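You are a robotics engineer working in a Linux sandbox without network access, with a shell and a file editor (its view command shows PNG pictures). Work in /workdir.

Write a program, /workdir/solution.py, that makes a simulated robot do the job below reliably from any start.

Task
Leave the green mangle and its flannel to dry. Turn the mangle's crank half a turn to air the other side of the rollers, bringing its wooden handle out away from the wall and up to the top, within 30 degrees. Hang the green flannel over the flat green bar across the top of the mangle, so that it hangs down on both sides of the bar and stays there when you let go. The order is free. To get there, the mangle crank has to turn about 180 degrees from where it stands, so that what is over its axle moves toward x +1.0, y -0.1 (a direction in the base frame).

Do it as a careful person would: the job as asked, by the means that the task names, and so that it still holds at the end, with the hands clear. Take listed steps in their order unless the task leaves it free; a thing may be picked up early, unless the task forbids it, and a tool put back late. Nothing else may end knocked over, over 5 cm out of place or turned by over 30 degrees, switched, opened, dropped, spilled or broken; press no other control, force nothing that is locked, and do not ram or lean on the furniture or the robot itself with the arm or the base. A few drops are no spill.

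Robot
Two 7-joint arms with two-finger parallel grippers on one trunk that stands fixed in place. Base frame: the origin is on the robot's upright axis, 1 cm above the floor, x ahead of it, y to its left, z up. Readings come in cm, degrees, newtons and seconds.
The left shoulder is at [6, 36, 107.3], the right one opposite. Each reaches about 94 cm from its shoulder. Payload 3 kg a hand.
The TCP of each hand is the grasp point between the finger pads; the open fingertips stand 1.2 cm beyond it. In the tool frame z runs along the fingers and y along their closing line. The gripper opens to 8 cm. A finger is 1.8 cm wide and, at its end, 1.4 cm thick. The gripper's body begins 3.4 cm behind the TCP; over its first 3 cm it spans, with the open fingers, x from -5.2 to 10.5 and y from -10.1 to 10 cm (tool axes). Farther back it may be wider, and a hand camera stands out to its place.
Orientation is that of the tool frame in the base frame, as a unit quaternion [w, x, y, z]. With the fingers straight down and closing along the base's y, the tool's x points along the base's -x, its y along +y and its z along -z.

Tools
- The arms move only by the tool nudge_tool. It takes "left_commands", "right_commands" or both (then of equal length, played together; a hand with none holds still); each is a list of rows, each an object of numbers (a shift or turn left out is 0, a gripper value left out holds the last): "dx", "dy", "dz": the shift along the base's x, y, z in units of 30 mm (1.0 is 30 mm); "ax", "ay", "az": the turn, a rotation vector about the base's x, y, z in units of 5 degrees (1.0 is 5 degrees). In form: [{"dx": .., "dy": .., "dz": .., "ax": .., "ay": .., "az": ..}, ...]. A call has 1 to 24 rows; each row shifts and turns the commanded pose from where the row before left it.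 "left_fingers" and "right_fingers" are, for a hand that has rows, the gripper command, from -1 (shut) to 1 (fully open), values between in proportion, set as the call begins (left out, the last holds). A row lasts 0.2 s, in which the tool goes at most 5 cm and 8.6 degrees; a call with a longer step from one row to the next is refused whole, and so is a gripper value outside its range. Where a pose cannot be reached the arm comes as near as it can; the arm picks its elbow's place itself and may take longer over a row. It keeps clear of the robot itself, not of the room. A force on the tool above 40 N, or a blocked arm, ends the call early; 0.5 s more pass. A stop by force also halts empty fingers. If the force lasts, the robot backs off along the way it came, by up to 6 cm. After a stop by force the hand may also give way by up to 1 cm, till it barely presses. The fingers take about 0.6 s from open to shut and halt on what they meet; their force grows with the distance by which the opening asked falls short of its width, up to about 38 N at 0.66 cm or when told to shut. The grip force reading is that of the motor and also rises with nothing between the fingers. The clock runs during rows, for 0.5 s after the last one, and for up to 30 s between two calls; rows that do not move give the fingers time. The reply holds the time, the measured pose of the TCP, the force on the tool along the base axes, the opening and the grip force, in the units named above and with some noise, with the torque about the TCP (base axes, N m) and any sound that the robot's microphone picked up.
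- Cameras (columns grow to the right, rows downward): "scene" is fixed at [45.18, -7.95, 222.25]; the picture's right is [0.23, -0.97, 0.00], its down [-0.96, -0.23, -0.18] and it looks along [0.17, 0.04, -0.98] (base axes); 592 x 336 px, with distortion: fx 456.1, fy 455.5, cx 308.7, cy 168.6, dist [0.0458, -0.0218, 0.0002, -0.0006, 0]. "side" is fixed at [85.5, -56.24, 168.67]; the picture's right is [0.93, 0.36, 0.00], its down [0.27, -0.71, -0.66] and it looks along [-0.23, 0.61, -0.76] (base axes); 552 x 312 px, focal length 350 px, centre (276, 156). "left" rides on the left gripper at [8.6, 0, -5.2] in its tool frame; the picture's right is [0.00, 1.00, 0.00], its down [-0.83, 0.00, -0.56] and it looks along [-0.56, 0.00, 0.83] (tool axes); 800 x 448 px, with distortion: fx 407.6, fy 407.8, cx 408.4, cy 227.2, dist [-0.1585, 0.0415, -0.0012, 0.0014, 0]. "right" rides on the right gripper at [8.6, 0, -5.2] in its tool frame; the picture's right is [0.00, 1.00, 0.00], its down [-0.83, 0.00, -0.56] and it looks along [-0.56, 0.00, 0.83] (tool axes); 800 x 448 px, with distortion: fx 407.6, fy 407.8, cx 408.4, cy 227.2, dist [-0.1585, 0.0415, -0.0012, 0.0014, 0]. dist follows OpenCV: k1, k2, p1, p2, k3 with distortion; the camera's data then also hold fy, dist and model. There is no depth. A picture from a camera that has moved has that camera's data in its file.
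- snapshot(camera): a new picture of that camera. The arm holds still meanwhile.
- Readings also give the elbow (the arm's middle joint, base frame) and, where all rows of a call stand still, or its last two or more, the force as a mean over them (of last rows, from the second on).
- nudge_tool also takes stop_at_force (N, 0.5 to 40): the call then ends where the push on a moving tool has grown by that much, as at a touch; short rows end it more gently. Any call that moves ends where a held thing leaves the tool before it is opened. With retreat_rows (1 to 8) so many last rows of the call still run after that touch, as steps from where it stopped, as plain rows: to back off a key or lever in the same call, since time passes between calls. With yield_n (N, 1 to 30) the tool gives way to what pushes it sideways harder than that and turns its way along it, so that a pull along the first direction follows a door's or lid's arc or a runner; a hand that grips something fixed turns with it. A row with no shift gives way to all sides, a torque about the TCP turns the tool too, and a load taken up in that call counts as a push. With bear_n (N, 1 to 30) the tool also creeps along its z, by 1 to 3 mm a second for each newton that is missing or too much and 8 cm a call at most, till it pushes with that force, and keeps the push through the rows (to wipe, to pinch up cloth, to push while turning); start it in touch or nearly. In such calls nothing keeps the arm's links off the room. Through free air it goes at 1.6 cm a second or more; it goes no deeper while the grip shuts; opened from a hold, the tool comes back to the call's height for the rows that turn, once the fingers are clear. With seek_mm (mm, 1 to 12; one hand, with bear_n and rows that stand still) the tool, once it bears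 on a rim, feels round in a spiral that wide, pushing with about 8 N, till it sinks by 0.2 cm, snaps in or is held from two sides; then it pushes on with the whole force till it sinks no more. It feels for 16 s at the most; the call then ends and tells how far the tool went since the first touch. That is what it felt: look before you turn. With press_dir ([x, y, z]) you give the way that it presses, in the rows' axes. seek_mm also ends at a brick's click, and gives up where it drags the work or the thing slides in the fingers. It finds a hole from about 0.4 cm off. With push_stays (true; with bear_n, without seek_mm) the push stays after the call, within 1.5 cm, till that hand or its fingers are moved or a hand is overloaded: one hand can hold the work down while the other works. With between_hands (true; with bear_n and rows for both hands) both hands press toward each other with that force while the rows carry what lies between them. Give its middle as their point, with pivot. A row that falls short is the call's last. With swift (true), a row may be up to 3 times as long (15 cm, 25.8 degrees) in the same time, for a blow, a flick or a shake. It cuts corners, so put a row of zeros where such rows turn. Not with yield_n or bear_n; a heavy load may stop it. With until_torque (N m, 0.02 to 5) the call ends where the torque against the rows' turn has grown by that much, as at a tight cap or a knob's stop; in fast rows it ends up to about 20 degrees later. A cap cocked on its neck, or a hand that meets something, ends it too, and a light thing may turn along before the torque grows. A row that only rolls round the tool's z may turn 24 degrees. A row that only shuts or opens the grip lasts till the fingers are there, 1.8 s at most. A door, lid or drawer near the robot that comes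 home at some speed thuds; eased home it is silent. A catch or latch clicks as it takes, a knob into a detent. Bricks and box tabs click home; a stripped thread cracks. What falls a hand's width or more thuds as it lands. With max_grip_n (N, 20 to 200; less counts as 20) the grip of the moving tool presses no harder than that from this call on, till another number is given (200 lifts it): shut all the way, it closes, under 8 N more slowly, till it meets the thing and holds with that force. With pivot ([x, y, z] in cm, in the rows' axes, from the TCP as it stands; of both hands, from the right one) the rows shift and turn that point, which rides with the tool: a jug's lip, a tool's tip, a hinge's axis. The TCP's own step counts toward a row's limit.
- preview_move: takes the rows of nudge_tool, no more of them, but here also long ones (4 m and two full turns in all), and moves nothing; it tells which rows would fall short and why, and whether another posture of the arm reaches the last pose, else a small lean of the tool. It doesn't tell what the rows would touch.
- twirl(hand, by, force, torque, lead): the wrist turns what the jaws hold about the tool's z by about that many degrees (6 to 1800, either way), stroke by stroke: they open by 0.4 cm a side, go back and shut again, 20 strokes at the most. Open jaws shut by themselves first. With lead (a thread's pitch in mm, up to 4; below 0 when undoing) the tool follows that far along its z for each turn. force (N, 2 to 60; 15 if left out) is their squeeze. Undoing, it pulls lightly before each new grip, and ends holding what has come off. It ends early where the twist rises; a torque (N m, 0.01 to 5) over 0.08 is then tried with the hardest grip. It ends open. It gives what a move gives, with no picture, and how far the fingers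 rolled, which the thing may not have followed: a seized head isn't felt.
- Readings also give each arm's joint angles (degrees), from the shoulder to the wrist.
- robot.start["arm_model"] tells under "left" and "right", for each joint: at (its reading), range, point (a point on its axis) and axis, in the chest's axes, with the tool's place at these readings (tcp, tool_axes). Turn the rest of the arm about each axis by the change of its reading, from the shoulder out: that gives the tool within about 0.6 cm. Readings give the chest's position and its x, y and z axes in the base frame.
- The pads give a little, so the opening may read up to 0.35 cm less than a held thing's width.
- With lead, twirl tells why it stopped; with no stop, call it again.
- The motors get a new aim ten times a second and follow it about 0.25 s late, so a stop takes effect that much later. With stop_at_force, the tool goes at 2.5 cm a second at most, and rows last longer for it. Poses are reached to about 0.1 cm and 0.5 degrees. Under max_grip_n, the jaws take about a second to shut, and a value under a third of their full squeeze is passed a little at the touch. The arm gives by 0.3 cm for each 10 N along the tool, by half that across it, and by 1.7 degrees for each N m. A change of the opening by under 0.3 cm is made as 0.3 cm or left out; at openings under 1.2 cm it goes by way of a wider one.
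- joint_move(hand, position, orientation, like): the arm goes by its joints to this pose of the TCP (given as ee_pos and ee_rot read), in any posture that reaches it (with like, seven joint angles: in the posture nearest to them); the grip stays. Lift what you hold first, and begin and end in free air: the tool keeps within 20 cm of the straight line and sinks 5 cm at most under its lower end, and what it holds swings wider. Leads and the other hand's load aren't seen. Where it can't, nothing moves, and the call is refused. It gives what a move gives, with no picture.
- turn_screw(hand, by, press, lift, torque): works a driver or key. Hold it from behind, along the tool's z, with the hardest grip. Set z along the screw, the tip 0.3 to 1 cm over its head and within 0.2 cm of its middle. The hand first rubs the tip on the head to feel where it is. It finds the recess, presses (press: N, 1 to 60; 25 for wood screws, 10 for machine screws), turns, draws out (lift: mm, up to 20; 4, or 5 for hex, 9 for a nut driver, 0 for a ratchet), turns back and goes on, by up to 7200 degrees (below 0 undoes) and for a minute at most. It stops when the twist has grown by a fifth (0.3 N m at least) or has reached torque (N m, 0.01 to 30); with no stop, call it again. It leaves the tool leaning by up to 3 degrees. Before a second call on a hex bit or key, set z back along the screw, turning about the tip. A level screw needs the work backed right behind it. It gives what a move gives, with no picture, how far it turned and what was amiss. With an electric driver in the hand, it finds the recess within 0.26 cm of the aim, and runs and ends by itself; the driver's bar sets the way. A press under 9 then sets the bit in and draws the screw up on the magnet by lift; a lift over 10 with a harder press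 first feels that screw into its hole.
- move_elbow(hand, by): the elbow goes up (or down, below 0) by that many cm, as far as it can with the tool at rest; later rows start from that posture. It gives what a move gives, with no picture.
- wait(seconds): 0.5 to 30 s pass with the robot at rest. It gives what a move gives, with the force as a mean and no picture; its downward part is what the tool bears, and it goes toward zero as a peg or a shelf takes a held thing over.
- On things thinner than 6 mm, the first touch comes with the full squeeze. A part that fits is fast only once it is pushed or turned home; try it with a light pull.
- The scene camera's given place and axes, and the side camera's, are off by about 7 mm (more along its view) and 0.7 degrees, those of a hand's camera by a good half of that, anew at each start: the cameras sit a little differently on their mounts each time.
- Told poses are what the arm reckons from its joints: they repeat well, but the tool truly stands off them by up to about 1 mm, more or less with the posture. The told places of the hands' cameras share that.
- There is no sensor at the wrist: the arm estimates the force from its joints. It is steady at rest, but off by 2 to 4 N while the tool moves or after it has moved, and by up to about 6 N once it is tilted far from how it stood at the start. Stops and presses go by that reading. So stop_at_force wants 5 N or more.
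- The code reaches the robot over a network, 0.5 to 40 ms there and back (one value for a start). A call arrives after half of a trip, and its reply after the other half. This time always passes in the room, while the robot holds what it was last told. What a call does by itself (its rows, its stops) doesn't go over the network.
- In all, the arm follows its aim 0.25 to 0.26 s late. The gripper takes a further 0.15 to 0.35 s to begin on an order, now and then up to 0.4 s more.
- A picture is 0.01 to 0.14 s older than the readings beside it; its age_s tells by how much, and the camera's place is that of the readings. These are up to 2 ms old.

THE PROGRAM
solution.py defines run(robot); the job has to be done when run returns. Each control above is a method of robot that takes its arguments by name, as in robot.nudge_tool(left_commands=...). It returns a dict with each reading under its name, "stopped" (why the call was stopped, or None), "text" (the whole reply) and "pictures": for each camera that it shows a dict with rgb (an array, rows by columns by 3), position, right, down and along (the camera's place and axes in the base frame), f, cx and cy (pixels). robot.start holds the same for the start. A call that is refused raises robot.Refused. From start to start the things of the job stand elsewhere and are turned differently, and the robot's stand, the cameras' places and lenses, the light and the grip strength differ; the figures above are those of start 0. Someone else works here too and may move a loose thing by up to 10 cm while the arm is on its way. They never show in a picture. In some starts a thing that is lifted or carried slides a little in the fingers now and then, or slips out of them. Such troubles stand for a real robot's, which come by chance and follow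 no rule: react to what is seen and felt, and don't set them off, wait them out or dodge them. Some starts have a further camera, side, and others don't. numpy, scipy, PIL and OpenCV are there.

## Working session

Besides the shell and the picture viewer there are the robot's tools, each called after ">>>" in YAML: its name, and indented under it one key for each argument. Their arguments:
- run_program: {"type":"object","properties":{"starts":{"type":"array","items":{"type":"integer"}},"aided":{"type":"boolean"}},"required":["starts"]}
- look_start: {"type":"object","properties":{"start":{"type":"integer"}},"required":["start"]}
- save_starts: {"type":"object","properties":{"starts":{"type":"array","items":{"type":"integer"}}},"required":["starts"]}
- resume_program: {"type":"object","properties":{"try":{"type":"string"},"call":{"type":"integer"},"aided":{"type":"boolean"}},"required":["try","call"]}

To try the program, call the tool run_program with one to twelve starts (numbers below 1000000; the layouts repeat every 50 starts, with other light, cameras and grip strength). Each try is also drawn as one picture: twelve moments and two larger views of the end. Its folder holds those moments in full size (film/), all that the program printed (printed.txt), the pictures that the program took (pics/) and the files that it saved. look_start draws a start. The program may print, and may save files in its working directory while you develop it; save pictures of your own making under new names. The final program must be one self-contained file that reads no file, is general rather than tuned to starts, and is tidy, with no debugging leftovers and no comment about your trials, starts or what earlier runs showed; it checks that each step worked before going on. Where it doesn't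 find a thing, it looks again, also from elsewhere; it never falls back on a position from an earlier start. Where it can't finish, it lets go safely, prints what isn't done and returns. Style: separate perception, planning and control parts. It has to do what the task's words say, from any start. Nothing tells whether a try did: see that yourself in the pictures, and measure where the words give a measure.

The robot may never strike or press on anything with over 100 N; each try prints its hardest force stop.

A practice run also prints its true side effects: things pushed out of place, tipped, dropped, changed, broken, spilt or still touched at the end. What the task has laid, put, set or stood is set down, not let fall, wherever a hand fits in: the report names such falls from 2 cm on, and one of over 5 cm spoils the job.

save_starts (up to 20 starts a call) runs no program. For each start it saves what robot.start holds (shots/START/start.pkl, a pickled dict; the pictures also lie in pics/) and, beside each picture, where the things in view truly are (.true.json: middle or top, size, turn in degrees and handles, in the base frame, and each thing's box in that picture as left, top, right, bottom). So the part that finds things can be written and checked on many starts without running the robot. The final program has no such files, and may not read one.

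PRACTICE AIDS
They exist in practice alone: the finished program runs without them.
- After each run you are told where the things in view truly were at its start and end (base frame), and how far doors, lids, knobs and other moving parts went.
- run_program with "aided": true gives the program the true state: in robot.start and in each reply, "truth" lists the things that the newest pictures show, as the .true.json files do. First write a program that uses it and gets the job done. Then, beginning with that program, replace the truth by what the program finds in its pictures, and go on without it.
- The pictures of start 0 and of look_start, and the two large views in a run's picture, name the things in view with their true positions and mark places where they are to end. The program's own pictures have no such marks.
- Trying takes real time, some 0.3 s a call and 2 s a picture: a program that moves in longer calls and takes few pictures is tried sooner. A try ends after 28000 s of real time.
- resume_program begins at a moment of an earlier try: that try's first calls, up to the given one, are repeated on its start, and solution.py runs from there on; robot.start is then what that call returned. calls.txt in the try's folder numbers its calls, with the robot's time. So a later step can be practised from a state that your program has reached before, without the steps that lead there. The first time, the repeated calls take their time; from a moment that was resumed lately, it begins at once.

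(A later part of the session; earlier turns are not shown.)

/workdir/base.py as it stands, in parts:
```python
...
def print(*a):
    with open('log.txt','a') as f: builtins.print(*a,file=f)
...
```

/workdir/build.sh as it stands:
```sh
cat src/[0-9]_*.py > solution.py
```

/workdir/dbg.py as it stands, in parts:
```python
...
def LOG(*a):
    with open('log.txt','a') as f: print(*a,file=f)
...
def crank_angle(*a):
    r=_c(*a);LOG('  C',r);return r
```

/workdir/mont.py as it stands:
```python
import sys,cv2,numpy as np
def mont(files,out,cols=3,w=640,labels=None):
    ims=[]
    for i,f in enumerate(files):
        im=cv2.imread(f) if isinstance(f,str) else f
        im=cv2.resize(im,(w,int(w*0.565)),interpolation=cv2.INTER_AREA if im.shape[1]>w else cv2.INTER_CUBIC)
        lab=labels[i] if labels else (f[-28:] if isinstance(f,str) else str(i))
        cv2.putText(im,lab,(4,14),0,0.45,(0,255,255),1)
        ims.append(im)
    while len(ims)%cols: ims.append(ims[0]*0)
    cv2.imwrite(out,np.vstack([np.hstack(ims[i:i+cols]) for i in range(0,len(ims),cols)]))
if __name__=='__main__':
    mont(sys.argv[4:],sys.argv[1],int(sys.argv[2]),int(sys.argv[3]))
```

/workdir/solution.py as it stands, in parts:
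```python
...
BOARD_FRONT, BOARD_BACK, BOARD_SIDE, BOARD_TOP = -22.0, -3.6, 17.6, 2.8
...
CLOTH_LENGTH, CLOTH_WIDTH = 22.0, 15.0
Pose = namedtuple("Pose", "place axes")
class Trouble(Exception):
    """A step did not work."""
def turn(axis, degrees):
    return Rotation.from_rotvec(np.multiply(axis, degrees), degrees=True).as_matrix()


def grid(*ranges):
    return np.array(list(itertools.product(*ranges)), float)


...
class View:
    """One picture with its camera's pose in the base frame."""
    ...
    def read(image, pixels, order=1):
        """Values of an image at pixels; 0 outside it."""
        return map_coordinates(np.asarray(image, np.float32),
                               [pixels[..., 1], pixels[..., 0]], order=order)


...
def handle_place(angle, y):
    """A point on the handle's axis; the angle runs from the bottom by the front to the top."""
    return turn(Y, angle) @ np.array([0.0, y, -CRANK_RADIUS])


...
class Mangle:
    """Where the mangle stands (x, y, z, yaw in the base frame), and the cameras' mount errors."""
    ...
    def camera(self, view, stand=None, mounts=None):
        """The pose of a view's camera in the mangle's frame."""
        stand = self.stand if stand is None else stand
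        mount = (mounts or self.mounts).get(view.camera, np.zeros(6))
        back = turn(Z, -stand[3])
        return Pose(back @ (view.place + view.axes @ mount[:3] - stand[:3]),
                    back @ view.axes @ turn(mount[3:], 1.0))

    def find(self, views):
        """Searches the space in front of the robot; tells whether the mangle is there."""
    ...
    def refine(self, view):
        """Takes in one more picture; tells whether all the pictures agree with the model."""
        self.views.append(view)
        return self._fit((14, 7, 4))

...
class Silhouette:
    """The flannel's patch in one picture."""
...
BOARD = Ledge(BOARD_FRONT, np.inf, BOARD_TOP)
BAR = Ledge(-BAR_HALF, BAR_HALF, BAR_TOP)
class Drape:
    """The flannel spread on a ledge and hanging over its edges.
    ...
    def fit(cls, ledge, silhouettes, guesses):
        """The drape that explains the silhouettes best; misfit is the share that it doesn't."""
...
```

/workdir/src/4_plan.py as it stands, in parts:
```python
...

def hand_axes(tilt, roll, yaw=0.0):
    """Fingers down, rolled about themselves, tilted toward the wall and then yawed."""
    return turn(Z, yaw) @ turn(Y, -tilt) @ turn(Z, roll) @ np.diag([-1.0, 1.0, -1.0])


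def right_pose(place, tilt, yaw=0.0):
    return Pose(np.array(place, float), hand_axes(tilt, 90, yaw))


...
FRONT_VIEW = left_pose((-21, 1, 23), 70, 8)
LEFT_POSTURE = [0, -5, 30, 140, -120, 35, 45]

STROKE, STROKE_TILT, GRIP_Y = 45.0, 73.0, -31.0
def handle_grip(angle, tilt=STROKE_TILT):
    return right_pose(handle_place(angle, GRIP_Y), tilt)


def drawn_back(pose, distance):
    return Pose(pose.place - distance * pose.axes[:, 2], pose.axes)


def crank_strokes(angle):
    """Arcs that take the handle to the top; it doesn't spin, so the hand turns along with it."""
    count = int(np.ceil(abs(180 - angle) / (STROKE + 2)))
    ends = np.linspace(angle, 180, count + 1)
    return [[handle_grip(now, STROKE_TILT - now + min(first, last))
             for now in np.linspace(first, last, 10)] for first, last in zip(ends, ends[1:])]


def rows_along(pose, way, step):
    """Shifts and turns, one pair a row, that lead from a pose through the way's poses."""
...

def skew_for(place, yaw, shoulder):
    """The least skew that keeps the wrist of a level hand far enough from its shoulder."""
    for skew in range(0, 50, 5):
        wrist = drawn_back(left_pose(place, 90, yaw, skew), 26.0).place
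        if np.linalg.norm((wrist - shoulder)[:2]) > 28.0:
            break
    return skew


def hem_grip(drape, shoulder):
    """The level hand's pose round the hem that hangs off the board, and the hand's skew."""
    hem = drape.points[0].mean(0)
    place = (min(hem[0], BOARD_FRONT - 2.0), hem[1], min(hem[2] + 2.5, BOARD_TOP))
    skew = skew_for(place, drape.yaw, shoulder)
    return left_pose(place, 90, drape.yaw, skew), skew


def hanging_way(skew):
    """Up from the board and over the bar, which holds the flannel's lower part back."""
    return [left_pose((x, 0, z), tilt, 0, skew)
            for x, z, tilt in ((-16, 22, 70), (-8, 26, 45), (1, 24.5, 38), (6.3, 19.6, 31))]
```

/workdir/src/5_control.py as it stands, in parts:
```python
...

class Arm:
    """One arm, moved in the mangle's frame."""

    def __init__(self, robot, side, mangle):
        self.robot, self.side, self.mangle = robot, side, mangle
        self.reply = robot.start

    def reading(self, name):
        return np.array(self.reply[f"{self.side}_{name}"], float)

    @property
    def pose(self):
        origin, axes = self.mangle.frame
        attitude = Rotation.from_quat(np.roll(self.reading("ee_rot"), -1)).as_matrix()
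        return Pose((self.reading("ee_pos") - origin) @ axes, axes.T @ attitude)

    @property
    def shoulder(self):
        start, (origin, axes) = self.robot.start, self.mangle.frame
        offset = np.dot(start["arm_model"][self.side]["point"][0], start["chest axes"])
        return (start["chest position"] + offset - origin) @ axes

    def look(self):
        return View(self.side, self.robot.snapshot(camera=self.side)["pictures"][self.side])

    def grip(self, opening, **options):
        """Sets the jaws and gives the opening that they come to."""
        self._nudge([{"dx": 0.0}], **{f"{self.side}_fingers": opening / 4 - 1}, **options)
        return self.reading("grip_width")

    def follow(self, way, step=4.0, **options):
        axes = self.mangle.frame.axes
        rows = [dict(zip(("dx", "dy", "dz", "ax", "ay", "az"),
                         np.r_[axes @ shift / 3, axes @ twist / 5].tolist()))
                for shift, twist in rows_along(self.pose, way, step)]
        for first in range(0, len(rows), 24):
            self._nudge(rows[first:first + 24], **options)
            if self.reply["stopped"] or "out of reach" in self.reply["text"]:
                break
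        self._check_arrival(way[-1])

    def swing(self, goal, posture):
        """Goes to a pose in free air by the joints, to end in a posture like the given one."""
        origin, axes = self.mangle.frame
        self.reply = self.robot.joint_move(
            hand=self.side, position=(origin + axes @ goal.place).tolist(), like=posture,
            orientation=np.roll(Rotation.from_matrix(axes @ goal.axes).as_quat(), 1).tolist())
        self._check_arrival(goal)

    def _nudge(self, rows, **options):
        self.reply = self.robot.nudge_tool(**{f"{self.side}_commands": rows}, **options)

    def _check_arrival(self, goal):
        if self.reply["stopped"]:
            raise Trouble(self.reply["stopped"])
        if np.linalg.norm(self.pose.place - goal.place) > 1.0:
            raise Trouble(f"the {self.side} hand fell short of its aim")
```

```bash
cd /workdir && cut -c1-200 runs/008_start0/log.txt; echo; cut -c1-230 runs/008_start29/log.txt; for s in 3 4 16 27; do echo == $s; grep -v "^N right\|T crank" runs/008_start$s/log.txt | tail -34 | cut -c1-170 | grep -v "^N left" ; done
```

```text
True
N right t 4.4 p [-19.93 -32.01  16.01] F [ 0.8 -2.   0.8] w 7.99 q [-6, -7, 16, 139, -121, 12, 41] 
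  T crank 0.0 err [-0.21 -0.19 -0.67] 0.18
  T flannel [-15.8   0.1   2.7] [[-24.9, -7.2, -1.1], [-5.7, -8.0, 3.1], [-4.9, 7.0, 3.1], [-25.4, 7.6, 0.4]] top 3.7
  T crank 0.0 err [-0.21 -0.19 -0.67] 0.18
  T flannel [-15.8   0.1   2.7] [[-24.9, -7.2, -1.1], [-5.7, -8.0, 3.1], [-4.9, 7.0, 3.1], [-25.4, 7.6, 0.4]] top 3.7
True
  C -0.75
N right t 7.2 p [ -9.49 -31.07 -11.06] F [ 0.3 -1.5  2.6] w 7.99 q [1, 44, 15, 120, -159, 61, 74] 
  T crank 0.0 err [-0.13 -0.02 -0.48] 0.16
  T flannel [-15.8   0.1   2.7] [[-24.9, -7.2, -1.1], [-5.7, -8.0, 3.1], [-4.9, 7.0, 3.1], [-25.4, 7.6, 0.4]] top 3.7
  C -5.0
N right t 8.8 p [ -9.5  -31.12 -11.08] F [ 0.6 -1.3  2.3] w 5.59 q [1, 44, 15, 120, -159, 61, 74] 
N right t 10.5 p [  0.22 -31.   -14.06] F [-0.1 -2.   1.7] w 5.59 q [0, 57, 13, 97, -162, 50, 71] 
N right t 12.2 p [  0.34 -30.9  -13.57] F [ 0.5 -2.3  9.7] w 2.71 q [0, 57, 13, 97, -161, 50, 70] 
N right t 14.5 p [ -9.43 -30.89  -9.78] F [13.3  2.7 11. ] w 2.74 q [5, 41, 1, 111, -81, 5, 0] 
N right t 16.5 p [ -9.43 -30.89  -9.77] F [-0.1 -0.8  0.3] w 4.63 q [5, 41, 1, 111, -82, 5, 0] 
N right t 18.3 p [-10.07 -31.05 -10.43] F [ 3.8 -3.2  3.7] w 4.68 q [6, 42, 10, 122, -158, 59, 78] 
N right t 19.8 p [ -9.49 -31.05  -9.82] F [11.9 -3.2 13.4] w 2.78 q [6, 41, 10, 121, -158, 58, 77] 
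N right t 22.2 p [-13.95 -31.02  -0.99] F [29.5  4.2 -1.4] w 2.74 q [4, 23, 4, 127, -64, 8, -17] 
N right t 24.5 p [-13.95 -31.02  -1.02] F [-0.1 -1.3  0.8] w 4.63 q [4, 23, 4, 127, -63, 8, -17] 
N right t 26.5 p [-14.84 -31.09  -0.12] F [ 2.6 -1.3 -2. ] w 4.66 q [14, 21, 4, 136, -153, 53, 78] 
N right t 28.2 p [-15.08 -31.07  -0.15] F [-4.9 -2.7 -0.1] w 2.71 q [14, 21, 4, 136, -153, 53, 78] 
N right t 30.2 p [-13.27 -30.97   7.47] F [-4.  -2.9  2.1] w 2.76 q [15, 14, -8, 126, -96, 6, 16] ['stopped in row 7 (right hand): the force on the tool passed its limit at 49 N (the readings are from

True
N right t 4.4 p [-20.02 -31.91  16.04] F [ 0.2 -0.6  0.7] w 8.0 q [-7, -10, 18, 141, -109, 13, 32] 
  T crank 0.0 err [ 0.18 -0.11 -0.32] 0.07
  T flannel [-15.7   0.1   2.7] [[-24.9, -7.2, -1.1], [-5.6, -8.0, 3.1], [-4.9, 7.0, 3.1], [-25.3, 7.6, 0.4]] top 3.7
  T crank 0.0 err [ 0.18 -0.11 -0.32] 0.07
  T flannel [-15.7   0.1   2.7] [[-24.9, -7.2, -1.1], [-5.6, -8.0, 3.1], [-4.9, 7.0, 3.1], [-25.3, 7.6, 0.4]] top 3.7
True
  C -0.75
N right t 7.2 p [ -9.4  -31.07 -11.1 ] F [-0.7 -0.3  0.7] w 8.0 q [0, 41, 16, 122, -156, 60, 72] 
  T crank 0.0 err [ 0.06  0.07 -0.24] -0.03
  T flannel [-15.7   0.1   2.7] [[-24.9, -7.2, -1.1], [-5.6, -8.0, 3.1], [-4.9, 7.0, 3.1], [-25.3, 7.6, 0.4]] top 3.7
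  C -1.25
N right t 8.7 p [ -9.35 -31.08 -11.18] F [ 0.2 -0.1  0.4] w 5.62 q [0, 41, 16, 122, -156, 60, 72] 
N right t 10.2 p [  0.18 -31.03 -13.96] F [-1.1 -0.1  0.2] w 5.62 q [-1, 54, 14, 100, -158, 51, 69] 
N right t 12.1 p [  0.25 -31.01 -13.78] F [-0.9 -0.7  4.9] w 2.73 q [-1, 54, 14, 100, -158, 51, 69] 
N right t 14.5 p [ -9.64 -31.03  -9.98] F [ 7.8 -0.4  2.3] w 2.73 q [-1, 38, 8, 114, -80, 10, -2] 
N right t 16.0 p [ -9.64 -31.02  -9.97] F [ 0.2 -0.3 -0.2] w 4.64 q [-1, 38, 8, 114, -80, 10, -1] 
N right t 17.9 p [-10.03 -30.91 -10.11] F [ 0.3 -1.   1.1] w 4.64 q [5, 38, 12, 124, -154, 59, 76] 
N right t 19.2 p [ -9.8  -30.9   -9.84] F [4.2 0.9 4.2] w 2.77 q [5, 38, 12, 124, -154, 59, 75] 
N right t 21.5 p [-14.1  -30.93  -0.74] F [ 7.9  2.7 -4.6] w 2.77 q [-1, 20, 10, 129, -61, 12, -17] 
N right t 23.1 p [-14.11 -30.92  -0.75] F [-0.4 -0.1 -0.2] w 4.64 q [-1, 20, 10, 129, -61, 12, -17] 
N right t 25.0 p [-14.33 -31.08   0.13] F [-4.1 -1.3 -3.6] w 4.72 q [11, 19, 7, 136, -149, 53, 75] 
N right t 26.8 p [-14.33 -31.07   0.16] F [-5.5 -1.7  0.3] w 2.73 q [11, 18, 7, 136, -149, 52, 75] 
N right t 29.1 p [-10.22 -31.    10.13] F [-14.6  -1.    5.9] w 2.73 q [-2, 11, 13, 125, -32, 21, -45] 
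N right t 31.1 p [-10.22 -31.    10.12] F [-0.5  0.7 -1.3] w 4.64 q [-1, 11, 13, 125, -32, 21, -44] 
N right t 32.9 p [ -9.39 -31.09   9.8 ] F [-0.3 -0.5  0. ] w 4.64 q [13, 12, 1, 128, -145, 38, 68] 
N right t 34.6 p [ -9.38 -31.08   9.7 ] F [-0.3 -1.   0.2] w 2.65 q [13, 12, 1, 128, -145, 37, 67] 
N right t 37.2 p [ -0.12 -31.04  13.53] F [ -4.6   1.2 -22.9] w 2.65 q [-4, 22, 15, 103, -26, 31, -55] 
N right t 38.9 p [ -0.13 -31.04  13.58] F [-0.3 -0.7  0.7] w 4.64 q [-4, 22, 15, 103, -26, 31, -55] 
N right t 40.8 p [-19.93 -31.92  16.48] F [ 0.9 -1.3 -0.5] w 4.64 q [-4, -11, 15, 141, -109, 13, 32] 
  T crank 178.2 err [ 0.06  0.07 -0.24] -0.03
  T flannel [-15.7   0.1   2.7] [[-24.9, -7.2, -1.1], [-5.6, -8.0, 3.1], [-4.9, 7.0, 3.1], [-25.3, 7.6, 0.4]] top 3.7
  C 178.0
N right t 44.1 p [-12.98 -27.08  30.97] F [-0.5  0.8  0.6] w 4.64 q [73, -2, -62, 106, 22, 60, -150] 
  T crank 178.2 err [ 0.06  0.07 -0.24] -0.03
  T flannel [-15.7   0.1   2.7] [[-24.9, -7.2, -1.1], [-5.6, -8.0, 3.1], [-4.9, 7.0, 3.1], [-25.3, 7.6, 0.4]] top 3.7
True
J left t 48.1 p [-21.03   0.99  23.  ] F [0.9 1.8 1.2] w 8.0 q [5, -6, 22, 130, -112, 27, 38] 
  T crank 178.2 err [ 0.    0.01 -0.13] -0.11
  T flannel [-15.7   0.1   2.7] [[-24.9, -7.2, -1.1], [-5.6, -8.0, 3.1], [-4.9, 7.0, 3.1], [-25.3, 7.6, 0.4]] top 3.7
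True
  T crank 178.2 err [ 0.02 -0.01 -0.08] -0.15
  T flannel [-15.7   0.1   2.7] [[-24.9, -7.2, -1.1], [-5.6, -8.0, 3.1], [-4.9, 7.0, 3.1], [-25.3, 7.6, 0.4]] top 3.7
  D board [-15.9   0.3  -4.2  72.6  70. ] 0.009 [[-25.0, -6.4, -1.1], [-5.5, -8.0, 3.5], [-4.4, 7.0, 3.5], [-24.7, 8.6, -0.0]] 0.2
skew 0
N left t 51.0 p [-29.82   1.43   2.01] F [-0.7  2.  -1.1] w 8.0 q [11, 15, 25, 154, -156, 81, 80] 
  T crank 178.2 err [ 0.02 -0.01 -0.08] -0.15
  T flannel [-15.7   0.1   2.7] [[-24.9, -7.2, -1.1], [-5.6, -8.0, 3.1], [-4.9, 7.0, 3.1], [-25.3, 7.6, 0.4]] top 3.7
  T crank 178.2 err [ 0.02 -0.01 -0.08] -0.15
  T flannel [-15.7   0.1   2.7] [[-24.9, -7.2, -1.1], [-5.6, -8.0, 3.1], [-4.9, 7.0, 3.1], [-25.3, 7.6, 0.4]] top 3.7
  D board [-15.8   0.1  -4.4  72.4  70. ] 0.011 [[-25.0, -6.5, -1.0], [-5.4, -8.2, 3.5], [-4.3, 6.8, 3.5], [-24.6, 8.5, 0.1]] 0.2
N left t 52.5 p [-24.91   1.18   1.85] F [ 1.3  0.9 -1. ] w 8.0 q [10, 20, 22, 146, -160, 78, 77] 
N left t 55.6 p [-25.     1.15   1.87] F [-1.8  0.1 -1.8] w 0.31 q [10, 20, 22, 146, -159, 77, 77] 
N left t 61.2 p [ 2.49 -0.05 23.27] F [-0.5  1.6 -0.5] w 0.31 q [4, 38, 27, 71, -36, 42, -56] 
N left t 62.5 p [ 6.46 -0.09 19.7 ] F [-1.2  1.9 -0.4] w 0.31 q [9, 54, 26, 47, -34, 54, -64] 
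  T crank 178.2 err [ 0.02 -0.01 -0.08] -0.15
  T flannel [ 1.2  0.  16.4] [[2.9, -8.1, 18.9], [-5.7, -5.7, 11.0], [-6.3, 8.7, 14.3], [2.4, 1.9, 20.2]] top 21.8
N left t 63.7 p [ 6.44 -0.04 19.69] F [-0.7  1.9 -0.6] w 2.03 q [9, 54, 26, 47, -34, 54, -64] 
N left t 66.8 p [-21.03   1.04  23.07] F [ 0.5  2.7 -1. ] w 2.03 q [9, -6, 18, 130, -113, 28, 38] 
  T crank 178.2 err [ 0.02 -0.01 -0.08] -0.15
  T flannel [ 1.   0.3 12.9] [[4.9, -7.7, 5.9], [-6.2, -6.4, 13.2], [-5.4, 8.3, 14.4], [5.0, 6.5, 5.0]] top 17.1
  T crank 178.2 err [ 0.02 -0.01 -0.08] -0.15
  T flannel [ 1.   0.3 12.9] [[4.9, -7.7, 5.9], [-6.2, -6.4, 13.2], [-5.4, 8.3, 14.4], [5.0, 6.5, 5.0]] top 17.1
N right t 68.7 p [  3.58 -32.08  29.01] F [-1.3  0.3 -1.1] w 4.64 q [39, 28, -50, 91, 96, 67, -192] 
  T crank 178.2 err [ 0.02 -0.01 -0.08] -0.15
  T flannel [ 1.   0.3 12.9] [[4.9, -7.7, 5.9], [-6.2, -6.4, 13.2], [-5.4, 8.3, 14.4], [5.0, 6.5, 5.0]] top 17.1
N right t 70.7 p [-13.06 -26.89  31.01] F [-0.5  0.1 -1. ] w 4.64 q [76, -3, -64, 106, 21, 59, -149] 
  D bar [ 3.1  0.9 -0.7 65.1 91.3] 0.044 [[-6.3, -6.5, 12.8], [4.5, -6.8, 5.6], [4.5, 8.2, 5.4], [-6.2, 8.5, 13.0]] 0.5
DRAG -1.5 0.5 6
N left t 72.4 p [-20.98   1.04  23.06] F [ 1.5  2.6 -1.3] w 6.01 q [9, -6, 18, 130, -113, 27, 38] 
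N left t 75.4 p [-2.13  0.79 21.89] F [ 0.2  1.  -1.2] w 6.01 q [4, 30, 23, 82, -27, 43, 30] 
N left t 77.9 p [-2.07  0.88 18.01] F [-0.6  0.6  1.7] w 6.01 q [3, 31, 23, 86, -30, 39, 32] ["stopped in row 5 (left hand): the force on the tool changed by as much as was asked; the commanded pose now lies on the row's line, as 
N left t 79.9 p [-0.12  0.84 17.97] F [-1.5  0.4  3.2] w 6.01 q [5, 35, 23, 79, -30, 41, 32] 
N left t 81.2 p [-0.13  0.8  23.8 ] F [-1.3  0.7 -1. ] w 6.01 q [5, 34, 24, 74, -28, 48, 29] 
  T crank 178.2 err [ 0.02 -0.01 -0.08] -0.15
  T flannel [ 1.9  0.4 11.7] [[4.5, -7.5, 3.1], [-4.8, -6.7, 16.0], [-3.9, 8.2, 16.2], [4.5, 7.0, 2.5]] top 17.1
DRAG 1 -1 6
N left t 82.0 p [-0.12  0.81 23.77] F [-1.4  0.8 -1. ] w 6.01 q [5, 34, 24, 74, -28, 48, 29] 
N left t 82.8 p [ 0.37  0.92 21.98] F [-2.  -0.9  0.1] w 6.01 q [5, 35, 23, 74, -28, 46, 29] 
N left t 85.4 p [ 0.37  0.84 18.01] F [-1.   1.4  1.7] w 6.01 q [6, 36, 22, 77, -29, 42, 30] ["stopped in row 5 (left hand): the force on the tool changed by as much as was asked; the commanded pose now lies on the row's line, as 
N left t 87.3 p [-1.59  0.9  17.96] F [-0.3  0.8  3.1] w 6.01 q [4, 32, 22, 84, -29, 39, 32] 
N left t 88.6 p [-1.56  0.88 23.71] F [ 0.1  0.9 -0.5] w 6.01 q [5, 30, 23, 79, -26, 46, 29] 
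  T crank 178.2 err [ 0.02 -0.01 -0.08] -0.15
  T flannel [6.4 0.8 0.4] [[4.6, -8.6, -0.5], [10.9, -5.3, 0.2], [9.4, 9.4, 0.2], [3.6, 6.1, -0.5]] top 2.8
DRAG -1.5 0.5 0
N left t 91.2 p [-1.58  0.88 23.76] F [-0.3  1.4 -0.2] w 0.0 q [5, 30, 23, 79, -26, 46, 29] 
N left t 92.0 p [-2.11  0.94 22.02] F [-0.6 -0.1  0.9] w 0.0 q [4, 30, 23, 82, -27, 43, 30] 
N left t 94.8 p [-2.09  0.82 17.58] F [-0.4  0.1  0.8] w 0.0 q [5, 31, 21, 86, -29, 38, 32] ["stopped in row 7 (left hand): the force on the tool changed by as much as was asked; the commanded pose now lies on the row's line, as f
N left t 96.0 p [-1.65  0.79 17.58] F [-0.9  1.  -0.3] w 0.0 q [6, 32, 21, 84, -29, 39, 32] ['stopped in row 4 (left hand): the force on the tool passed its limit at 40 N (the readings are from after the stop); the commanded pose 
N left t 97.4 p [-1.64  0.82 23.56] F [-0.2  1.3 -1.2] w 0.0 q [6, 30, 22, 79, -26, 46, 29] 
  T crank 178.2 err [ 0.02 -0.01 -0.08] -0.15
  T flannel [6.4 0.8 0.4] [[4.6, -8.6, -0.5], [10.9, -5.3, 0.3], [9.3, 9.4, 0.1], [3.6, 6.1, -0.5]] top 2.8
== 3
  T flannel [-15.7   0.2   2.7] [[-24.9, -7.2, -1.1], [-5.7, -8.1, 3.1], [-4.9, 6.9, 3.1], [-25.2, 7.7, 0.4]] top 3.7
  D board [-15.7   0.   -4.5  71.5  70. ] 0.012 [[-25.1, -6.6, -0.9], [-5.3, -8.3, 3.5], [-4.1, 6.6, 3.5], [-24.6, 8.4, 0.3]] 0.3
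  T flannel [ 0.1 -0.  15.3] [[6.9, -9.1, 19.5], [-5.0, -6.4, 7.7], [-5.3, 8.4, 9.5], [6.4, 4.9, 22.3]] top 22.3
  T flannel [-0.1  0.1 13.5] [[5.4, -8.6, 10.9], [-4.3, -6.7, 7.8], [-4.9, 8.2, 9.1], [4.9, 6.2, 9.7]] top 17.1
  T flannel [-0.1  0.1 13.5] [[5.4, -8.6, 10.9], [-4.3, -6.7, 7.8], [-4.9, 8.2, 9.1], [4.9, 6.2, 9.7]] top 17.1
  T flannel [-0.1  0.1 13.5] [[5.4, -8.6, 10.9], [-4.3, -6.7, 7.8], [-4.9, 8.2, 9.1], [4.9, 6.2, 9.7]] top 17.1
  D bar [ 0.1  0.8  0.2 96.  86.3] 0.019 [[-4.3, -6.8, 8.9], [5.2, -6.7, 8.6], [5.2, 8.3, 8.7], [-4.3, 8.2, 8.8]] 0.4
DRAG -1.5 0.5 6
  T flannel [ 0.5  0.1 13.5] [[5.2, -8.4, 8.5], [-4.8, -6.7, 10.2], [-4.4, 7.8, 11.1], [4.4, 6.3, 7.6]] top 17.1
DRAG 1 -1 6
  T flannel [-0.1  0.  13.5] [[5.6, -8.5, 10.8], [-4.1, -6.9, 7.9], [-5.0, 7.9, 8.9], [4.8, 6.3, 9.8]] top 17.0
DRAG -1.5 0.5 0
  T flannel [ 0.4  0.1 13.5] [[4.9, -8.4, 8.4], [-4.8, -6.8, 10.2], [-4.8, 7.9, 11.1], [4.3, 6.4, 7.7]] top 17.1
== 4
  T flannel [-15.6   0.2   2.6] [[-24.9, -7.1, -1.1], [-5.6, -7.9, 3.1], [-4.9, 7.1, 3.1], [-25.3, 7.8, 0.4]] top 3.7
  D board [-15.9   0.1  -4.8  69.4  70. ] 0.029 [[-25.3, -6.5, -1.0], [-5.6, -8.3, 3.5], [-4.3, 6.6, 3.5], [-24.8, 8.5, 0.2]] 0.2
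  T flannel [ 1.4  0.8 16.2] [[4.4, -8.0, 19.2], [-5.2, -5.1, 10.7], [-6.1, 9.4, 13.6], [4.5, 5.7, 21.6]] top 21.6
  T flannel [ 0.9  0.9 13.2] [[5.8, -7.8, 7.5], [-5.5, -5.5, 11.5], [-6.0, 9.2, 13.6], [4.2, 6.6, 5.6]] top 17.0
  T flannel [ 0.9  0.9 13.2] [[5.8, -7.8, 7.5], [-5.5, -5.5, 11.5], [-6.0, 9.2, 13.6], [4.2, 6.6, 5.6]] top 17.0
  T flannel [ 0.9  0.9 13.2] [[5.8, -7.8, 7.5], [-5.5, -5.5, 11.5], [-6.0, 9.2, 13.6], [4.2, 6.6, 5.6]] top 17.0
  D bar [ 3.1  1.4 -0.7 75.4 89.9] 0.029 [[-5.7, -6.0, 12.4], [4.8, -6.2, 5.6], [4.8, 8.8, 5.4], [-5.7, 9.0, 12.6]] 0.4
DRAG -1.5 0.5 6
  T flannel [7.  2.1 0.5] [[3.0, -7.5, -1.1], [14.7, -0.8, -0.5], [8.0, 12.4, -0.5], [5.5, 6.9, -0.5]] top 4.4
DRAG 1 -1 6
  T flannel [7.  2.1 0.5] [[3.0, -7.5, -1.1], [14.7, -0.8, -0.5], [8.0, 12.4, -0.5], [5.5, 6.9, -0.5]] top 4.4
DRAG -1.5 0.5 0
  T flannel [7.  2.1 0.5] [[3.0, -7.5, -1.1], [14.7, -0.8, -0.5], [8.0, 12.4, -0.5], [5.5, 6.9, -0.5]] top 4.4
== 16
  T flannel [-15.8   0.2   2.6] [[-25.0, -7.2, -1.1], [-5.7, -8.0, 3.1], [-4.9, 7.0, 3.1], [-25.3, 7.7, 0.3]] top 3.6
  D board [-15.7   0.2  -5.4  77.6  70. ] 0.009 [[-24.7, -6.2, -1.2], [-5.5, -8.3, 3.5], [-4.1, 6.7, 3.5], [-24.4, 8.7, 0.1]] 0.3
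  T flannel [ 0.3 -0.4 15.1] [[7.4, -8.7, 19.4], [-4.9, -7.2, 7.9], [-5.0, 7.6, 9.0], [6.9, 4.8, 21.5]] top 21.5
  T flannel [ 0.1 -0.3 13.3] [[5.7, -8.5, 10.3], [-3.8, -7.5, 8.0], [-5.0, 7.4, 8.8], [5.1, 6.3, 9.7]] top 16.9
  T flannel [ 0.1 -0.3 13.3] [[5.7, -8.5, 10.3], [-3.8, -7.5, 8.0], [-5.0, 7.4, 8.8], [5.1, 6.3, 9.7]] top 16.9
  T flannel [ 0.1 -0.3 13.3] [[5.7, -8.5, 10.3], [-3.8, -7.5, 8.0], [-5.0, 7.4, 8.8], [5.1, 6.3, 9.7]] top 16.9
  D bar [ 0.2  0.2 -0.4 98.9 84. ] 0.014 [[-4.0, -7.2, 8.9], [5.4, -7.3, 8.7], [5.4, 7.7, 8.6], [-4.0, 7.8, 9.0]] 0.5
DRAG -1.5 0.5 6
  T flannel [ 0.6 -0.4 13.4] [[5.3, -8.5, 8.1], [-4.6, -7.6, 10.4], [-4.6, 7.1, 10.9], [4.6, 6.3, 7.6]] top 17.1
DRAG 1 -1 6
  T flannel [ 0.1 -0.4 13.3] [[5.8, -8.6, 10.3], [-3.5, -7.6, 8.0], [-5.2, 7.3, 8.8], [5.3, 6.3, 9.8]] top 16.8
DRAG -1.5 0.5 0
  T flannel [ 0.5 -0.4 13.4] [[4.9, -8.8, 8.1], [-4.8, -7.5, 10.3], [-4.9, 7.1, 11.0], [4.7, 6.1, 7.5]] top 17.1
== 27
  T flannel [-15.7   0.2   2.6] [[-24.9, -7.2, -1.1], [-5.7, -8.1, 3.1], [-4.9, 6.9, 3.1], [-25.3, 7.5, 0.4]] top 3.7
  D board [-15.8   0.2  -5.   69.   70. ] 0.016 [[-25.2, -6.4, -0.9], [-5.5, -8.3, 3.5], [-4.2, 6.7, 3.5], [-24.7, 8.6, 0.3]] 0.3
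  T flannel [ 1.2 -0.5 16.5] [[4.6, -9.0, 19.2], [-5.5, -4.5, 10.6], [-7.6, 3.0, 15.7], [2.7, 2.3, 20.1]] top 21.5
  T flannel [ 1.  -0.2 13.6] [[5.6, -7.1, 7.4], [-4.5, -6.1, 10.8], [-7.2, 1.9, 13.4], [9.2, -0.3, 10.4]] top 17.6
  T flannel [ 1.  -0.2 13.6] [[5.6, -7.1, 7.4], [-4.5, -6.1, 10.8], [-7.2, 1.9, 13.4], [9.2, -0.3, 10.4]] top 17.6
  T flannel [ 1.  -0.2 13.6] [[5.6, -7.1, 7.4], [-4.5, -6.1, 10.8], [-7.2, 1.9, 13.4], [9.2, -0.3, 10.4]] top 17.6
  D bar [ 3.5 -0.3 -0.  90.2 82.6] 0.225 [[-4.9, -7.8, 12.4], [6.0, -7.8, 5.4], [6.0, 7.2, 5.4], [-4.9, 7.2, 12.4]] 0.3
DRAG -1.5 0.5 6
  T flannel [ 1.4  0.1 13.1] [[5.6, -6.9, 5.4], [-5.7, -5.8, 13.7], [-6.0, 1.7, 15.7], [8.5, 1.8, 6.7]] top 17.8
DRAG 1 -1 6
  T flannel [ 1.   0.2 13.6] [[6.1, -6.2, 7.1], [-5.5, -6.2, 11.8], [-7.3, 1.6, 13.8], [8.9, 1.2, 9.5]] top 17.6
DRAG -1.5 0.5 0
  T flannel [8.2 0.9 0.3] [[6.9, -6.6, -0.5], [13.3, -8.2, -0.5], [16.9, 6.1, -0.5], [8.2, 3.5, -0.5]] top 2.9
```

```bash
cd /workdir && ls runs/008_start27/pics/*.png | tr '\n' ' '; grep "N left\|skew" runs/008_start27/log.txt | head -8;grep "N left\|skew" runs/008_start16/log.txt | head -8; grep -m1 -o "the force on the tool changed.*" runs/008_start27/log.txt; python3 mont.py v/m.png 4 500 $(for s in 3 27 29; do ls runs/008_start$s/pics/*.png | tail -11 | head -8; done)
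```

```text
runs/008_start27/pics/000_left.png runs/008_start27/pics/000_right.png runs/008_start27/pics/000_scene.png runs/008_start27/pics/000_side.png runs/008_start27/pics/003_right.png runs/008_start27/pics/005_right.png runs/008_start27/pics/030_right.png runs/008_start27/pics/033_right.png runs/008_start27/pics/035_left.png runs/008_start27/pics/036_right.png runs/008_start27/pics/039_right.png runs/008_start27/pics/040_left.png runs/008_start27/pics/046_right.png runs/008_start27/pics/050_left.png runs/008_start27/pics/051_right.png runs/008_start27/pics/053_right.png runs/008_start27/pics/062_right.png runs/008_start27/pics/069_right.png runs/008_start27/pics/077_right.png skew 0
N left t 54.2 p [-29.85   2.04   2.06] F [1.  0.5 2.9] w 7.99 q [21, 17, 30, 155, -142, 87, 77] 
N left t 55.7 p [-24.83   1.51   1.93] F [ 1.7 -0.4  2.5] w 7.99 q [18, 21, 29, 148, -148, 84, 75] 
N left t 58.6 p [-24.88   1.45   2.04] F [0.7 1.3 7.6] w 0.42 q [18, 22, 29, 148, -148, 85, 74] 
N left t 64.0 p [ 2.39  0.05 23.16] F [ 0.2 -1.2  1. ] w 0.31 q [8, 31, 28, 82, -41, 41, -44] 
N left t 65.1 p [ 6.35  0.05 19.56] F [ 0.8  0.5 -0.2] w 0.31 q [10, 43, 27, 67, -38, 49, -51] 
N left t 66.3 p [ 6.38  0.07 19.45] F [ 0.9 -0.5  0.7] w 2.02 q [10, 43, 27, 67, -38, 48, -51] 
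N left t 69.5 p [-20.99   1.02  23.04] F [3.1 0.6 2.3] w 2.02 q [17, -9, 24, 135, -101, 37, 35] 
skew 25
N left t 50.7 p [-29.52  -0.08   1.97] F [-0.3  1.8 -2.2] w 8.0 q [10, 13, 43, 162, -103, 97, 80] 
N left t 52.3 p [-24.84   1.5    1.97] F [ 0.9  2.7 -2.2] w 8.0 q [7, 14, 38, 161, -112, 95, 79] 
N left t 53.8 p [-24.81   1.57   1.99] F [ 1.2  2.8 -2. ] w 0.31 q [7, 14, 38, 161, -112, 94, 79] 
N left t 59.1 p [ 2.29 -0.04 23.31] F [-0.3 -0.1 -1.7] w 0.29 q [3, 11, 15, 105, -52, 54, -30] 
N left t 60.3 p [ 6.28 -0.03 19.74] F [-0.7 -0.1  0.1] w 0.29 q [3, 20, 14, 96, -50, 56, -35] 
N left t 61.5 p [ 6.3  -0.05 19.66] F [-0.4  0.1  0. ] w 1.99 q [3, 20, 14, 96, -50, 56, -35] 
N left t 64.6 p [-21.01   0.93  22.95] F [ 0.7  0.6 -0.3] w 1.99 q [3, -36, 17, 157, -101, 25, 34] 
the force on the tool changed by as much as was asked; the commanded pose now lies on the row's line, as far along as the tool got"]
```

View /workdir/v/m.png

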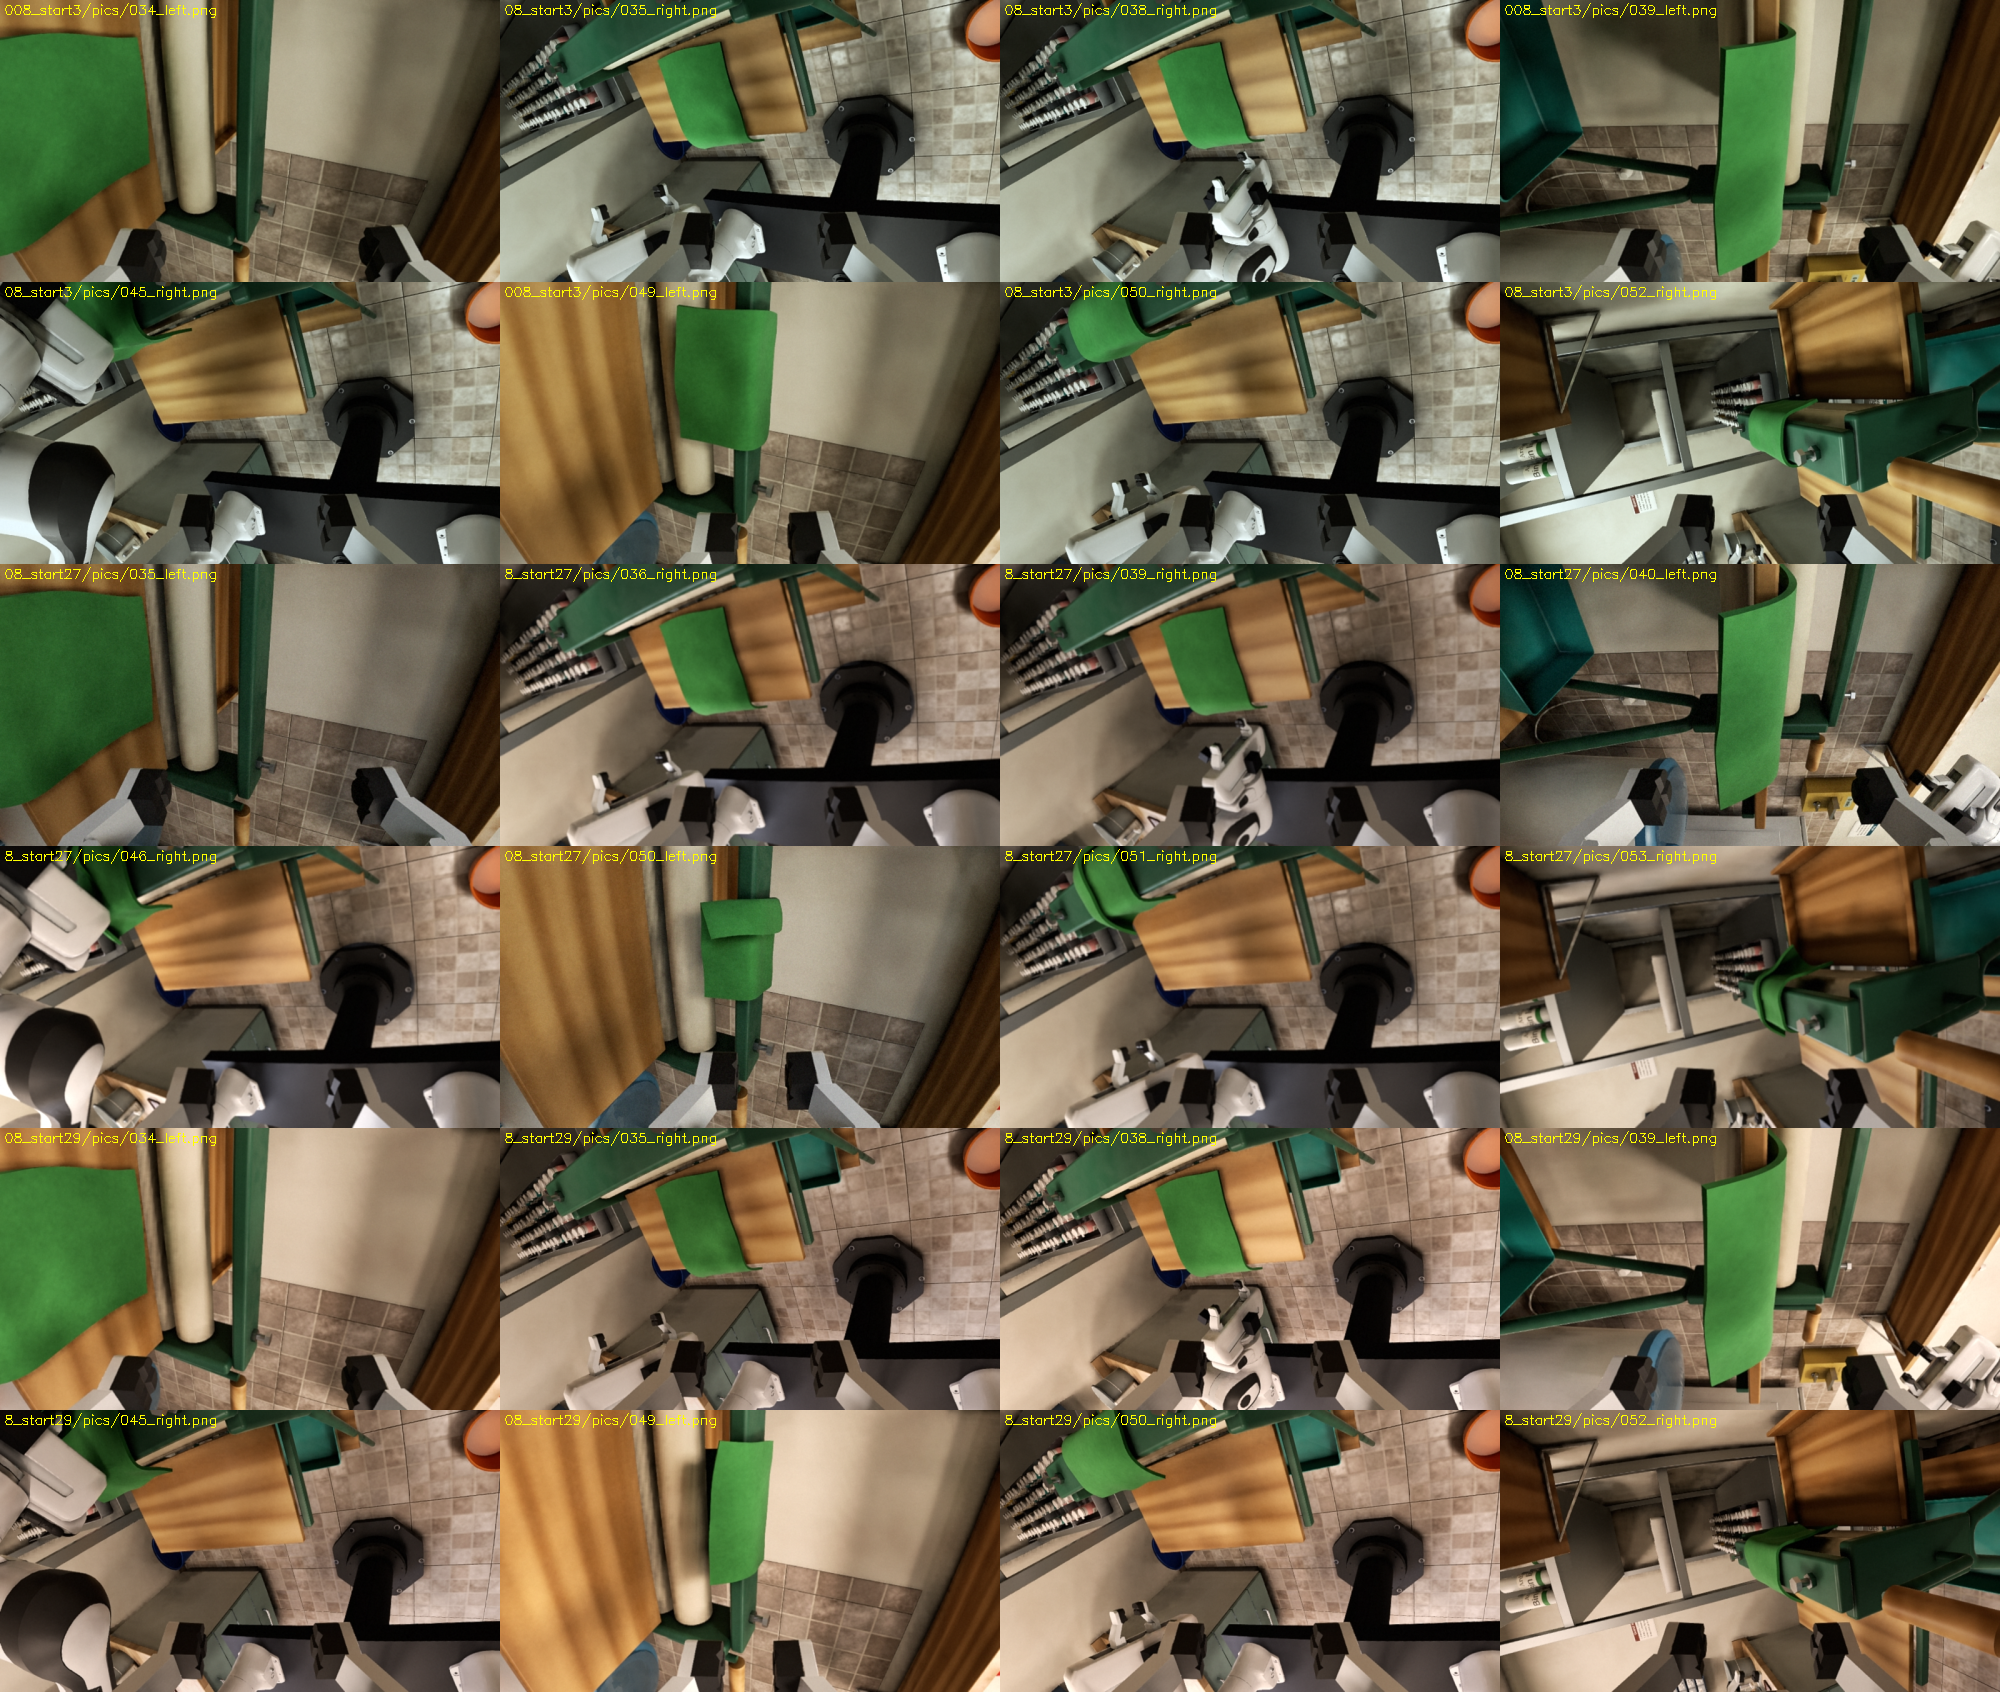

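```bash
cd /workdir && python3 - <<'EOF'
p=open('src/4_plan.py').read()
a=p.index('def hand_axes');b=p.index('LEFT_POSTURE')
p=p[:a]+'''def hand_pose(place, roll, tilt, yaw=0.0, skew=0.0):
    """Fingers down, rolled about themselves, tilted toward the wall and then yawed.

    Skew turns the hand about its closing line, which leaves the pads' plane as it is.
    """
    return Pose(np.array(place, float), turn(Z, yaw) @ turn(Y, -tilt) @ turn(Z, roll)
                @ np.diag([-1.0, 1.0, -1.0]) @ turn(Y, skew))


def shifted(pose, by):
    return Pose(pose.place + by, pose.axes)


CRANK_VIEWS = [hand_pose((-20, -32, 16), 90, 55), hand_pose((-22, -35, 10), 90, 60, 10)]
BOARD_VIEW = hand_pose((-13, -26, 31), 90, 10, skew=-22)
REAR_VIEW = hand_pose((3.5, -32, 29), 90, 68, 63)
FRONT_VIEW = hand_pose((-21, 1, 23), -90, 70, 8)
'''+p[b:]
p=p.replace("right_pose(handle_place(angle, GRIP_Y), tilt)","hand_pose(handle_place(angle, GRIP_Y), 90, tilt)")
p=p.replace("    return Pose(pose.place - distance * pose.axes[:, 2], pose.axes)","    return shifted(pose, -distance * pose.axes[:, 2])")
p=p[:p.index('def skew_for')]+'''def skew_for(place, yaw, shoulder):
    """The least skew that keeps the wrist of a level hand far enough from its shoulder."""
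    for skew in range(0, 50, 5):
        wrist = drawn_back(hand_pose(place, -90, 90, yaw, skew), 26.0).place
        if np.linalg.norm((wrist - shoulder)[:2]) > 27.0:
            break
    return skew


def scooping_way(drape, shoulder):
    """In with the lower finger under the hanging hem, then up along the hem's own arc."""
    hem_x, hem_y, hem_z = drape.points[0].mean(0)
    skew = skew_for((hem_x, hem_y, hem_z), drape.yaw, shoulder)
    level_x = drape.x - CLOTH_LENGTH / 2
    spots = [(hem_x - 5.0, hem_z + 2.0), (hem_x + 1.2, hem_z + 2.0), (hem_x + 1.0, hem_z + 3.2),
             (level_x + 1.0, BOARD_TOP + 2.7)]
    return [hand_pose((x, hem_y, z), -90, 90, drape.yaw, skew) for x, z in spots], skew


def hanging_way(skew):
    """Up from the board and over the bar, which holds the flannel's lower part back."""
    return [hand_pose((x, 0, z), -90, tilt, 0, skew)
            for x, z, tilt in ((-16, 22, 70), (-8, 26, 45), (1, 24.5, 38), (6.0, 19.8, 31))]

'''
open('src/4_plan.py','w').write(p)
c=open('src/5_control.py').read()
c=c[:c.index('class Arm')]+'''class Arm:
    """One arm, moved in the mangle's frame.  Its aim, the commanded pose, is in the base frame."""

    def __init__(self, robot, side, mangle):
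        self.robot, self.side, self.mangle = robot, side, mangle
        self.reply = robot.start
        self.aim = self._measured()

    def reading(self, name):
        return np.array(self.reply[f"{self.side}_{name}"], float)

    @property
    def pose(self):
        (origin, frame), (place, axes) = self.mangle.frame, self._measured()
        return Pose((place - origin) @ frame, frame.T @ axes)

    @property
    def shoulder(self):
        start, (origin, frame) = self.robot.start, self.mangle.frame
        offset = np.dot(start["arm_model"][self.side]["point"][0], start["chest axes"])
        return (start["chest position"] + offset - origin) @ frame

    def look(self):
        return View(self.side, self.robot.snapshot(camera=self.side)["pictures"][self.side])

    def grip(self, opening, **options):
        """Sets the jaws and gives the opening that they come to."""
        self._nudge([{"dx": 0.0}], **{f"{self.side}_fingers": opening / 4 - 1}, **options)
        return self.reading("grip_width")

    def follow(self, way, step=4.0, **options):
        way = [self._in_base(pose) for pose in way]
        rows = [dict(zip(("dx", "dy", "dz", "ax", "ay", "az"), [*shift / 3, *twist / 5]))
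                for shift, twist in rows_along(self.aim, way, step)]
        for first in range(0, len(rows), 24):
            self._nudge(rows[first:first + 24], **options)
            if self.reply["stopped"] or "out of reach" in self.reply["text"]:
                break
        self._check_arrival(way[-1])

    def swing(self, pose, posture):
        """Goes to a pose in free air by the joints, to end in a posture like the given one."""
        goal = self._in_base(pose)
        self.reply = self.robot.joint_move(
            hand=self.side, position=goal.place.tolist(), like=posture,
            orientation=np.roll(Rotation.from_matrix(goal.axes).as_quat(), 1).tolist())
        self._check_arrival(goal)

    def _measured(self):
        axes = Rotation.from_quat(np.roll(self.reading("ee_rot"), -1)).as_matrix()
        return Pose(self.reading("ee_pos"), axes)

    def _in_base(self, pose):
        origin, frame = self.mangle.frame
        return Pose(origin + frame @ pose.place, frame @ pose.axes)

    def _nudge(self, rows, **options):
        self.reply = self.robot.nudge_tool(**{f"{self.side}_commands": rows}, **options)

    def _check_arrival(self, goal):
        self.aim = self._measured()
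        if self.reply["stopped"]:
            raise Trouble(self.reply["stopped"])
        if "out of reach" in self.reply["text"] or np.linalg.norm(self.aim.place - goal.place) > 1.5:
            raise Trouble(f"the {self.side} hand fell short of its aim")
        self.aim = goal

'''
open('src/5_control.py','w').write(c)
EOF
cat > exp.py <<'EOF'
def run(robot):
    m=Mangle();P=robot.start['pictures']
    LOG(m.find([View(k,P[k]) for k in('left','right','scene')]))
    L,R=Arm(robot,'left',m),Arm(robot,'right',m)
    sil=lambda a:(lambda v:Silhouette(v,m.camera(v)))(a.look())
    try:
        R.follow([BOARD_VIEW]);v=R.look();LOG(m.refine(v))
        R.follow(CRANK_VIEWS[:1]);v=R.look();LOG(m.refine(v))
        a=crank_angle(v,m.camera(v))
        R.follow([drawn_back(handle_grip(a),10)]);v=R.look();crank_angle(v,m.camera(v))
        R.grip(5.6);off=np.zeros(3)
        for st in crank_strokes(a):
            R.follow([shifted(st[0],off)],2);R.grip(0,max_grip_n=30);off=R.pose.place-st[0].place;LOG('off',off)
            R.follow([shifted(p,off) for p in st]);R.grip(4.6)
        R.follow([drawn_back(R.pose,7),CRANK_VIEWS[0]]);v=R.look();crank_angle(v,m.camera(v))
        R.follow([BOARD_VIEW])
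        L.swing(FRONT_VIEW,LEFT_POSTURE);LOG(m.refine(L.look()))
        D=Drape.fit(BOARD,[sil(R)],grid([-18,-13],[-8,0,8],[-30,0,30],[70],[70]))
        w,skew=scooping_way(D,L.shoulder);LOG('skew',skew)
        L.grip(7)
        L.follow([shifted(w[0],12*Z),w[0]]);Drape.fit(BOARD,[sil(R),sil(L)],[D.shape])
        L.follow(w[1:],1.5);L.look();L.grip(0);L.look()
        L.follow([shifted(w[-1],(2.5,0,7))]+hanging_way(skew),2)
        LOG('HELD');R.look()
        L.grip(2)
        L.follow([hand_pose((4,0,26),-90,40,0,skew),hand_pose((-10,0,28),-90,55,0,skew),FRONT_VIEW],3)
        s=[sil(L),sil(R)];R.follow([REAR_VIEW]);s.append(sil(R));R.follow([BOARD_VIEW])
        D=Drape.fit(BAR,s,grid([-4,0,4],[-6,0,6],[0],[70],[70]))
    except Trouble as e: print(e)
EOF
sh build.sh; cat dbg.py exp.py >> solution.py; python3 -c "import solution"
```

```text
(no output)
```

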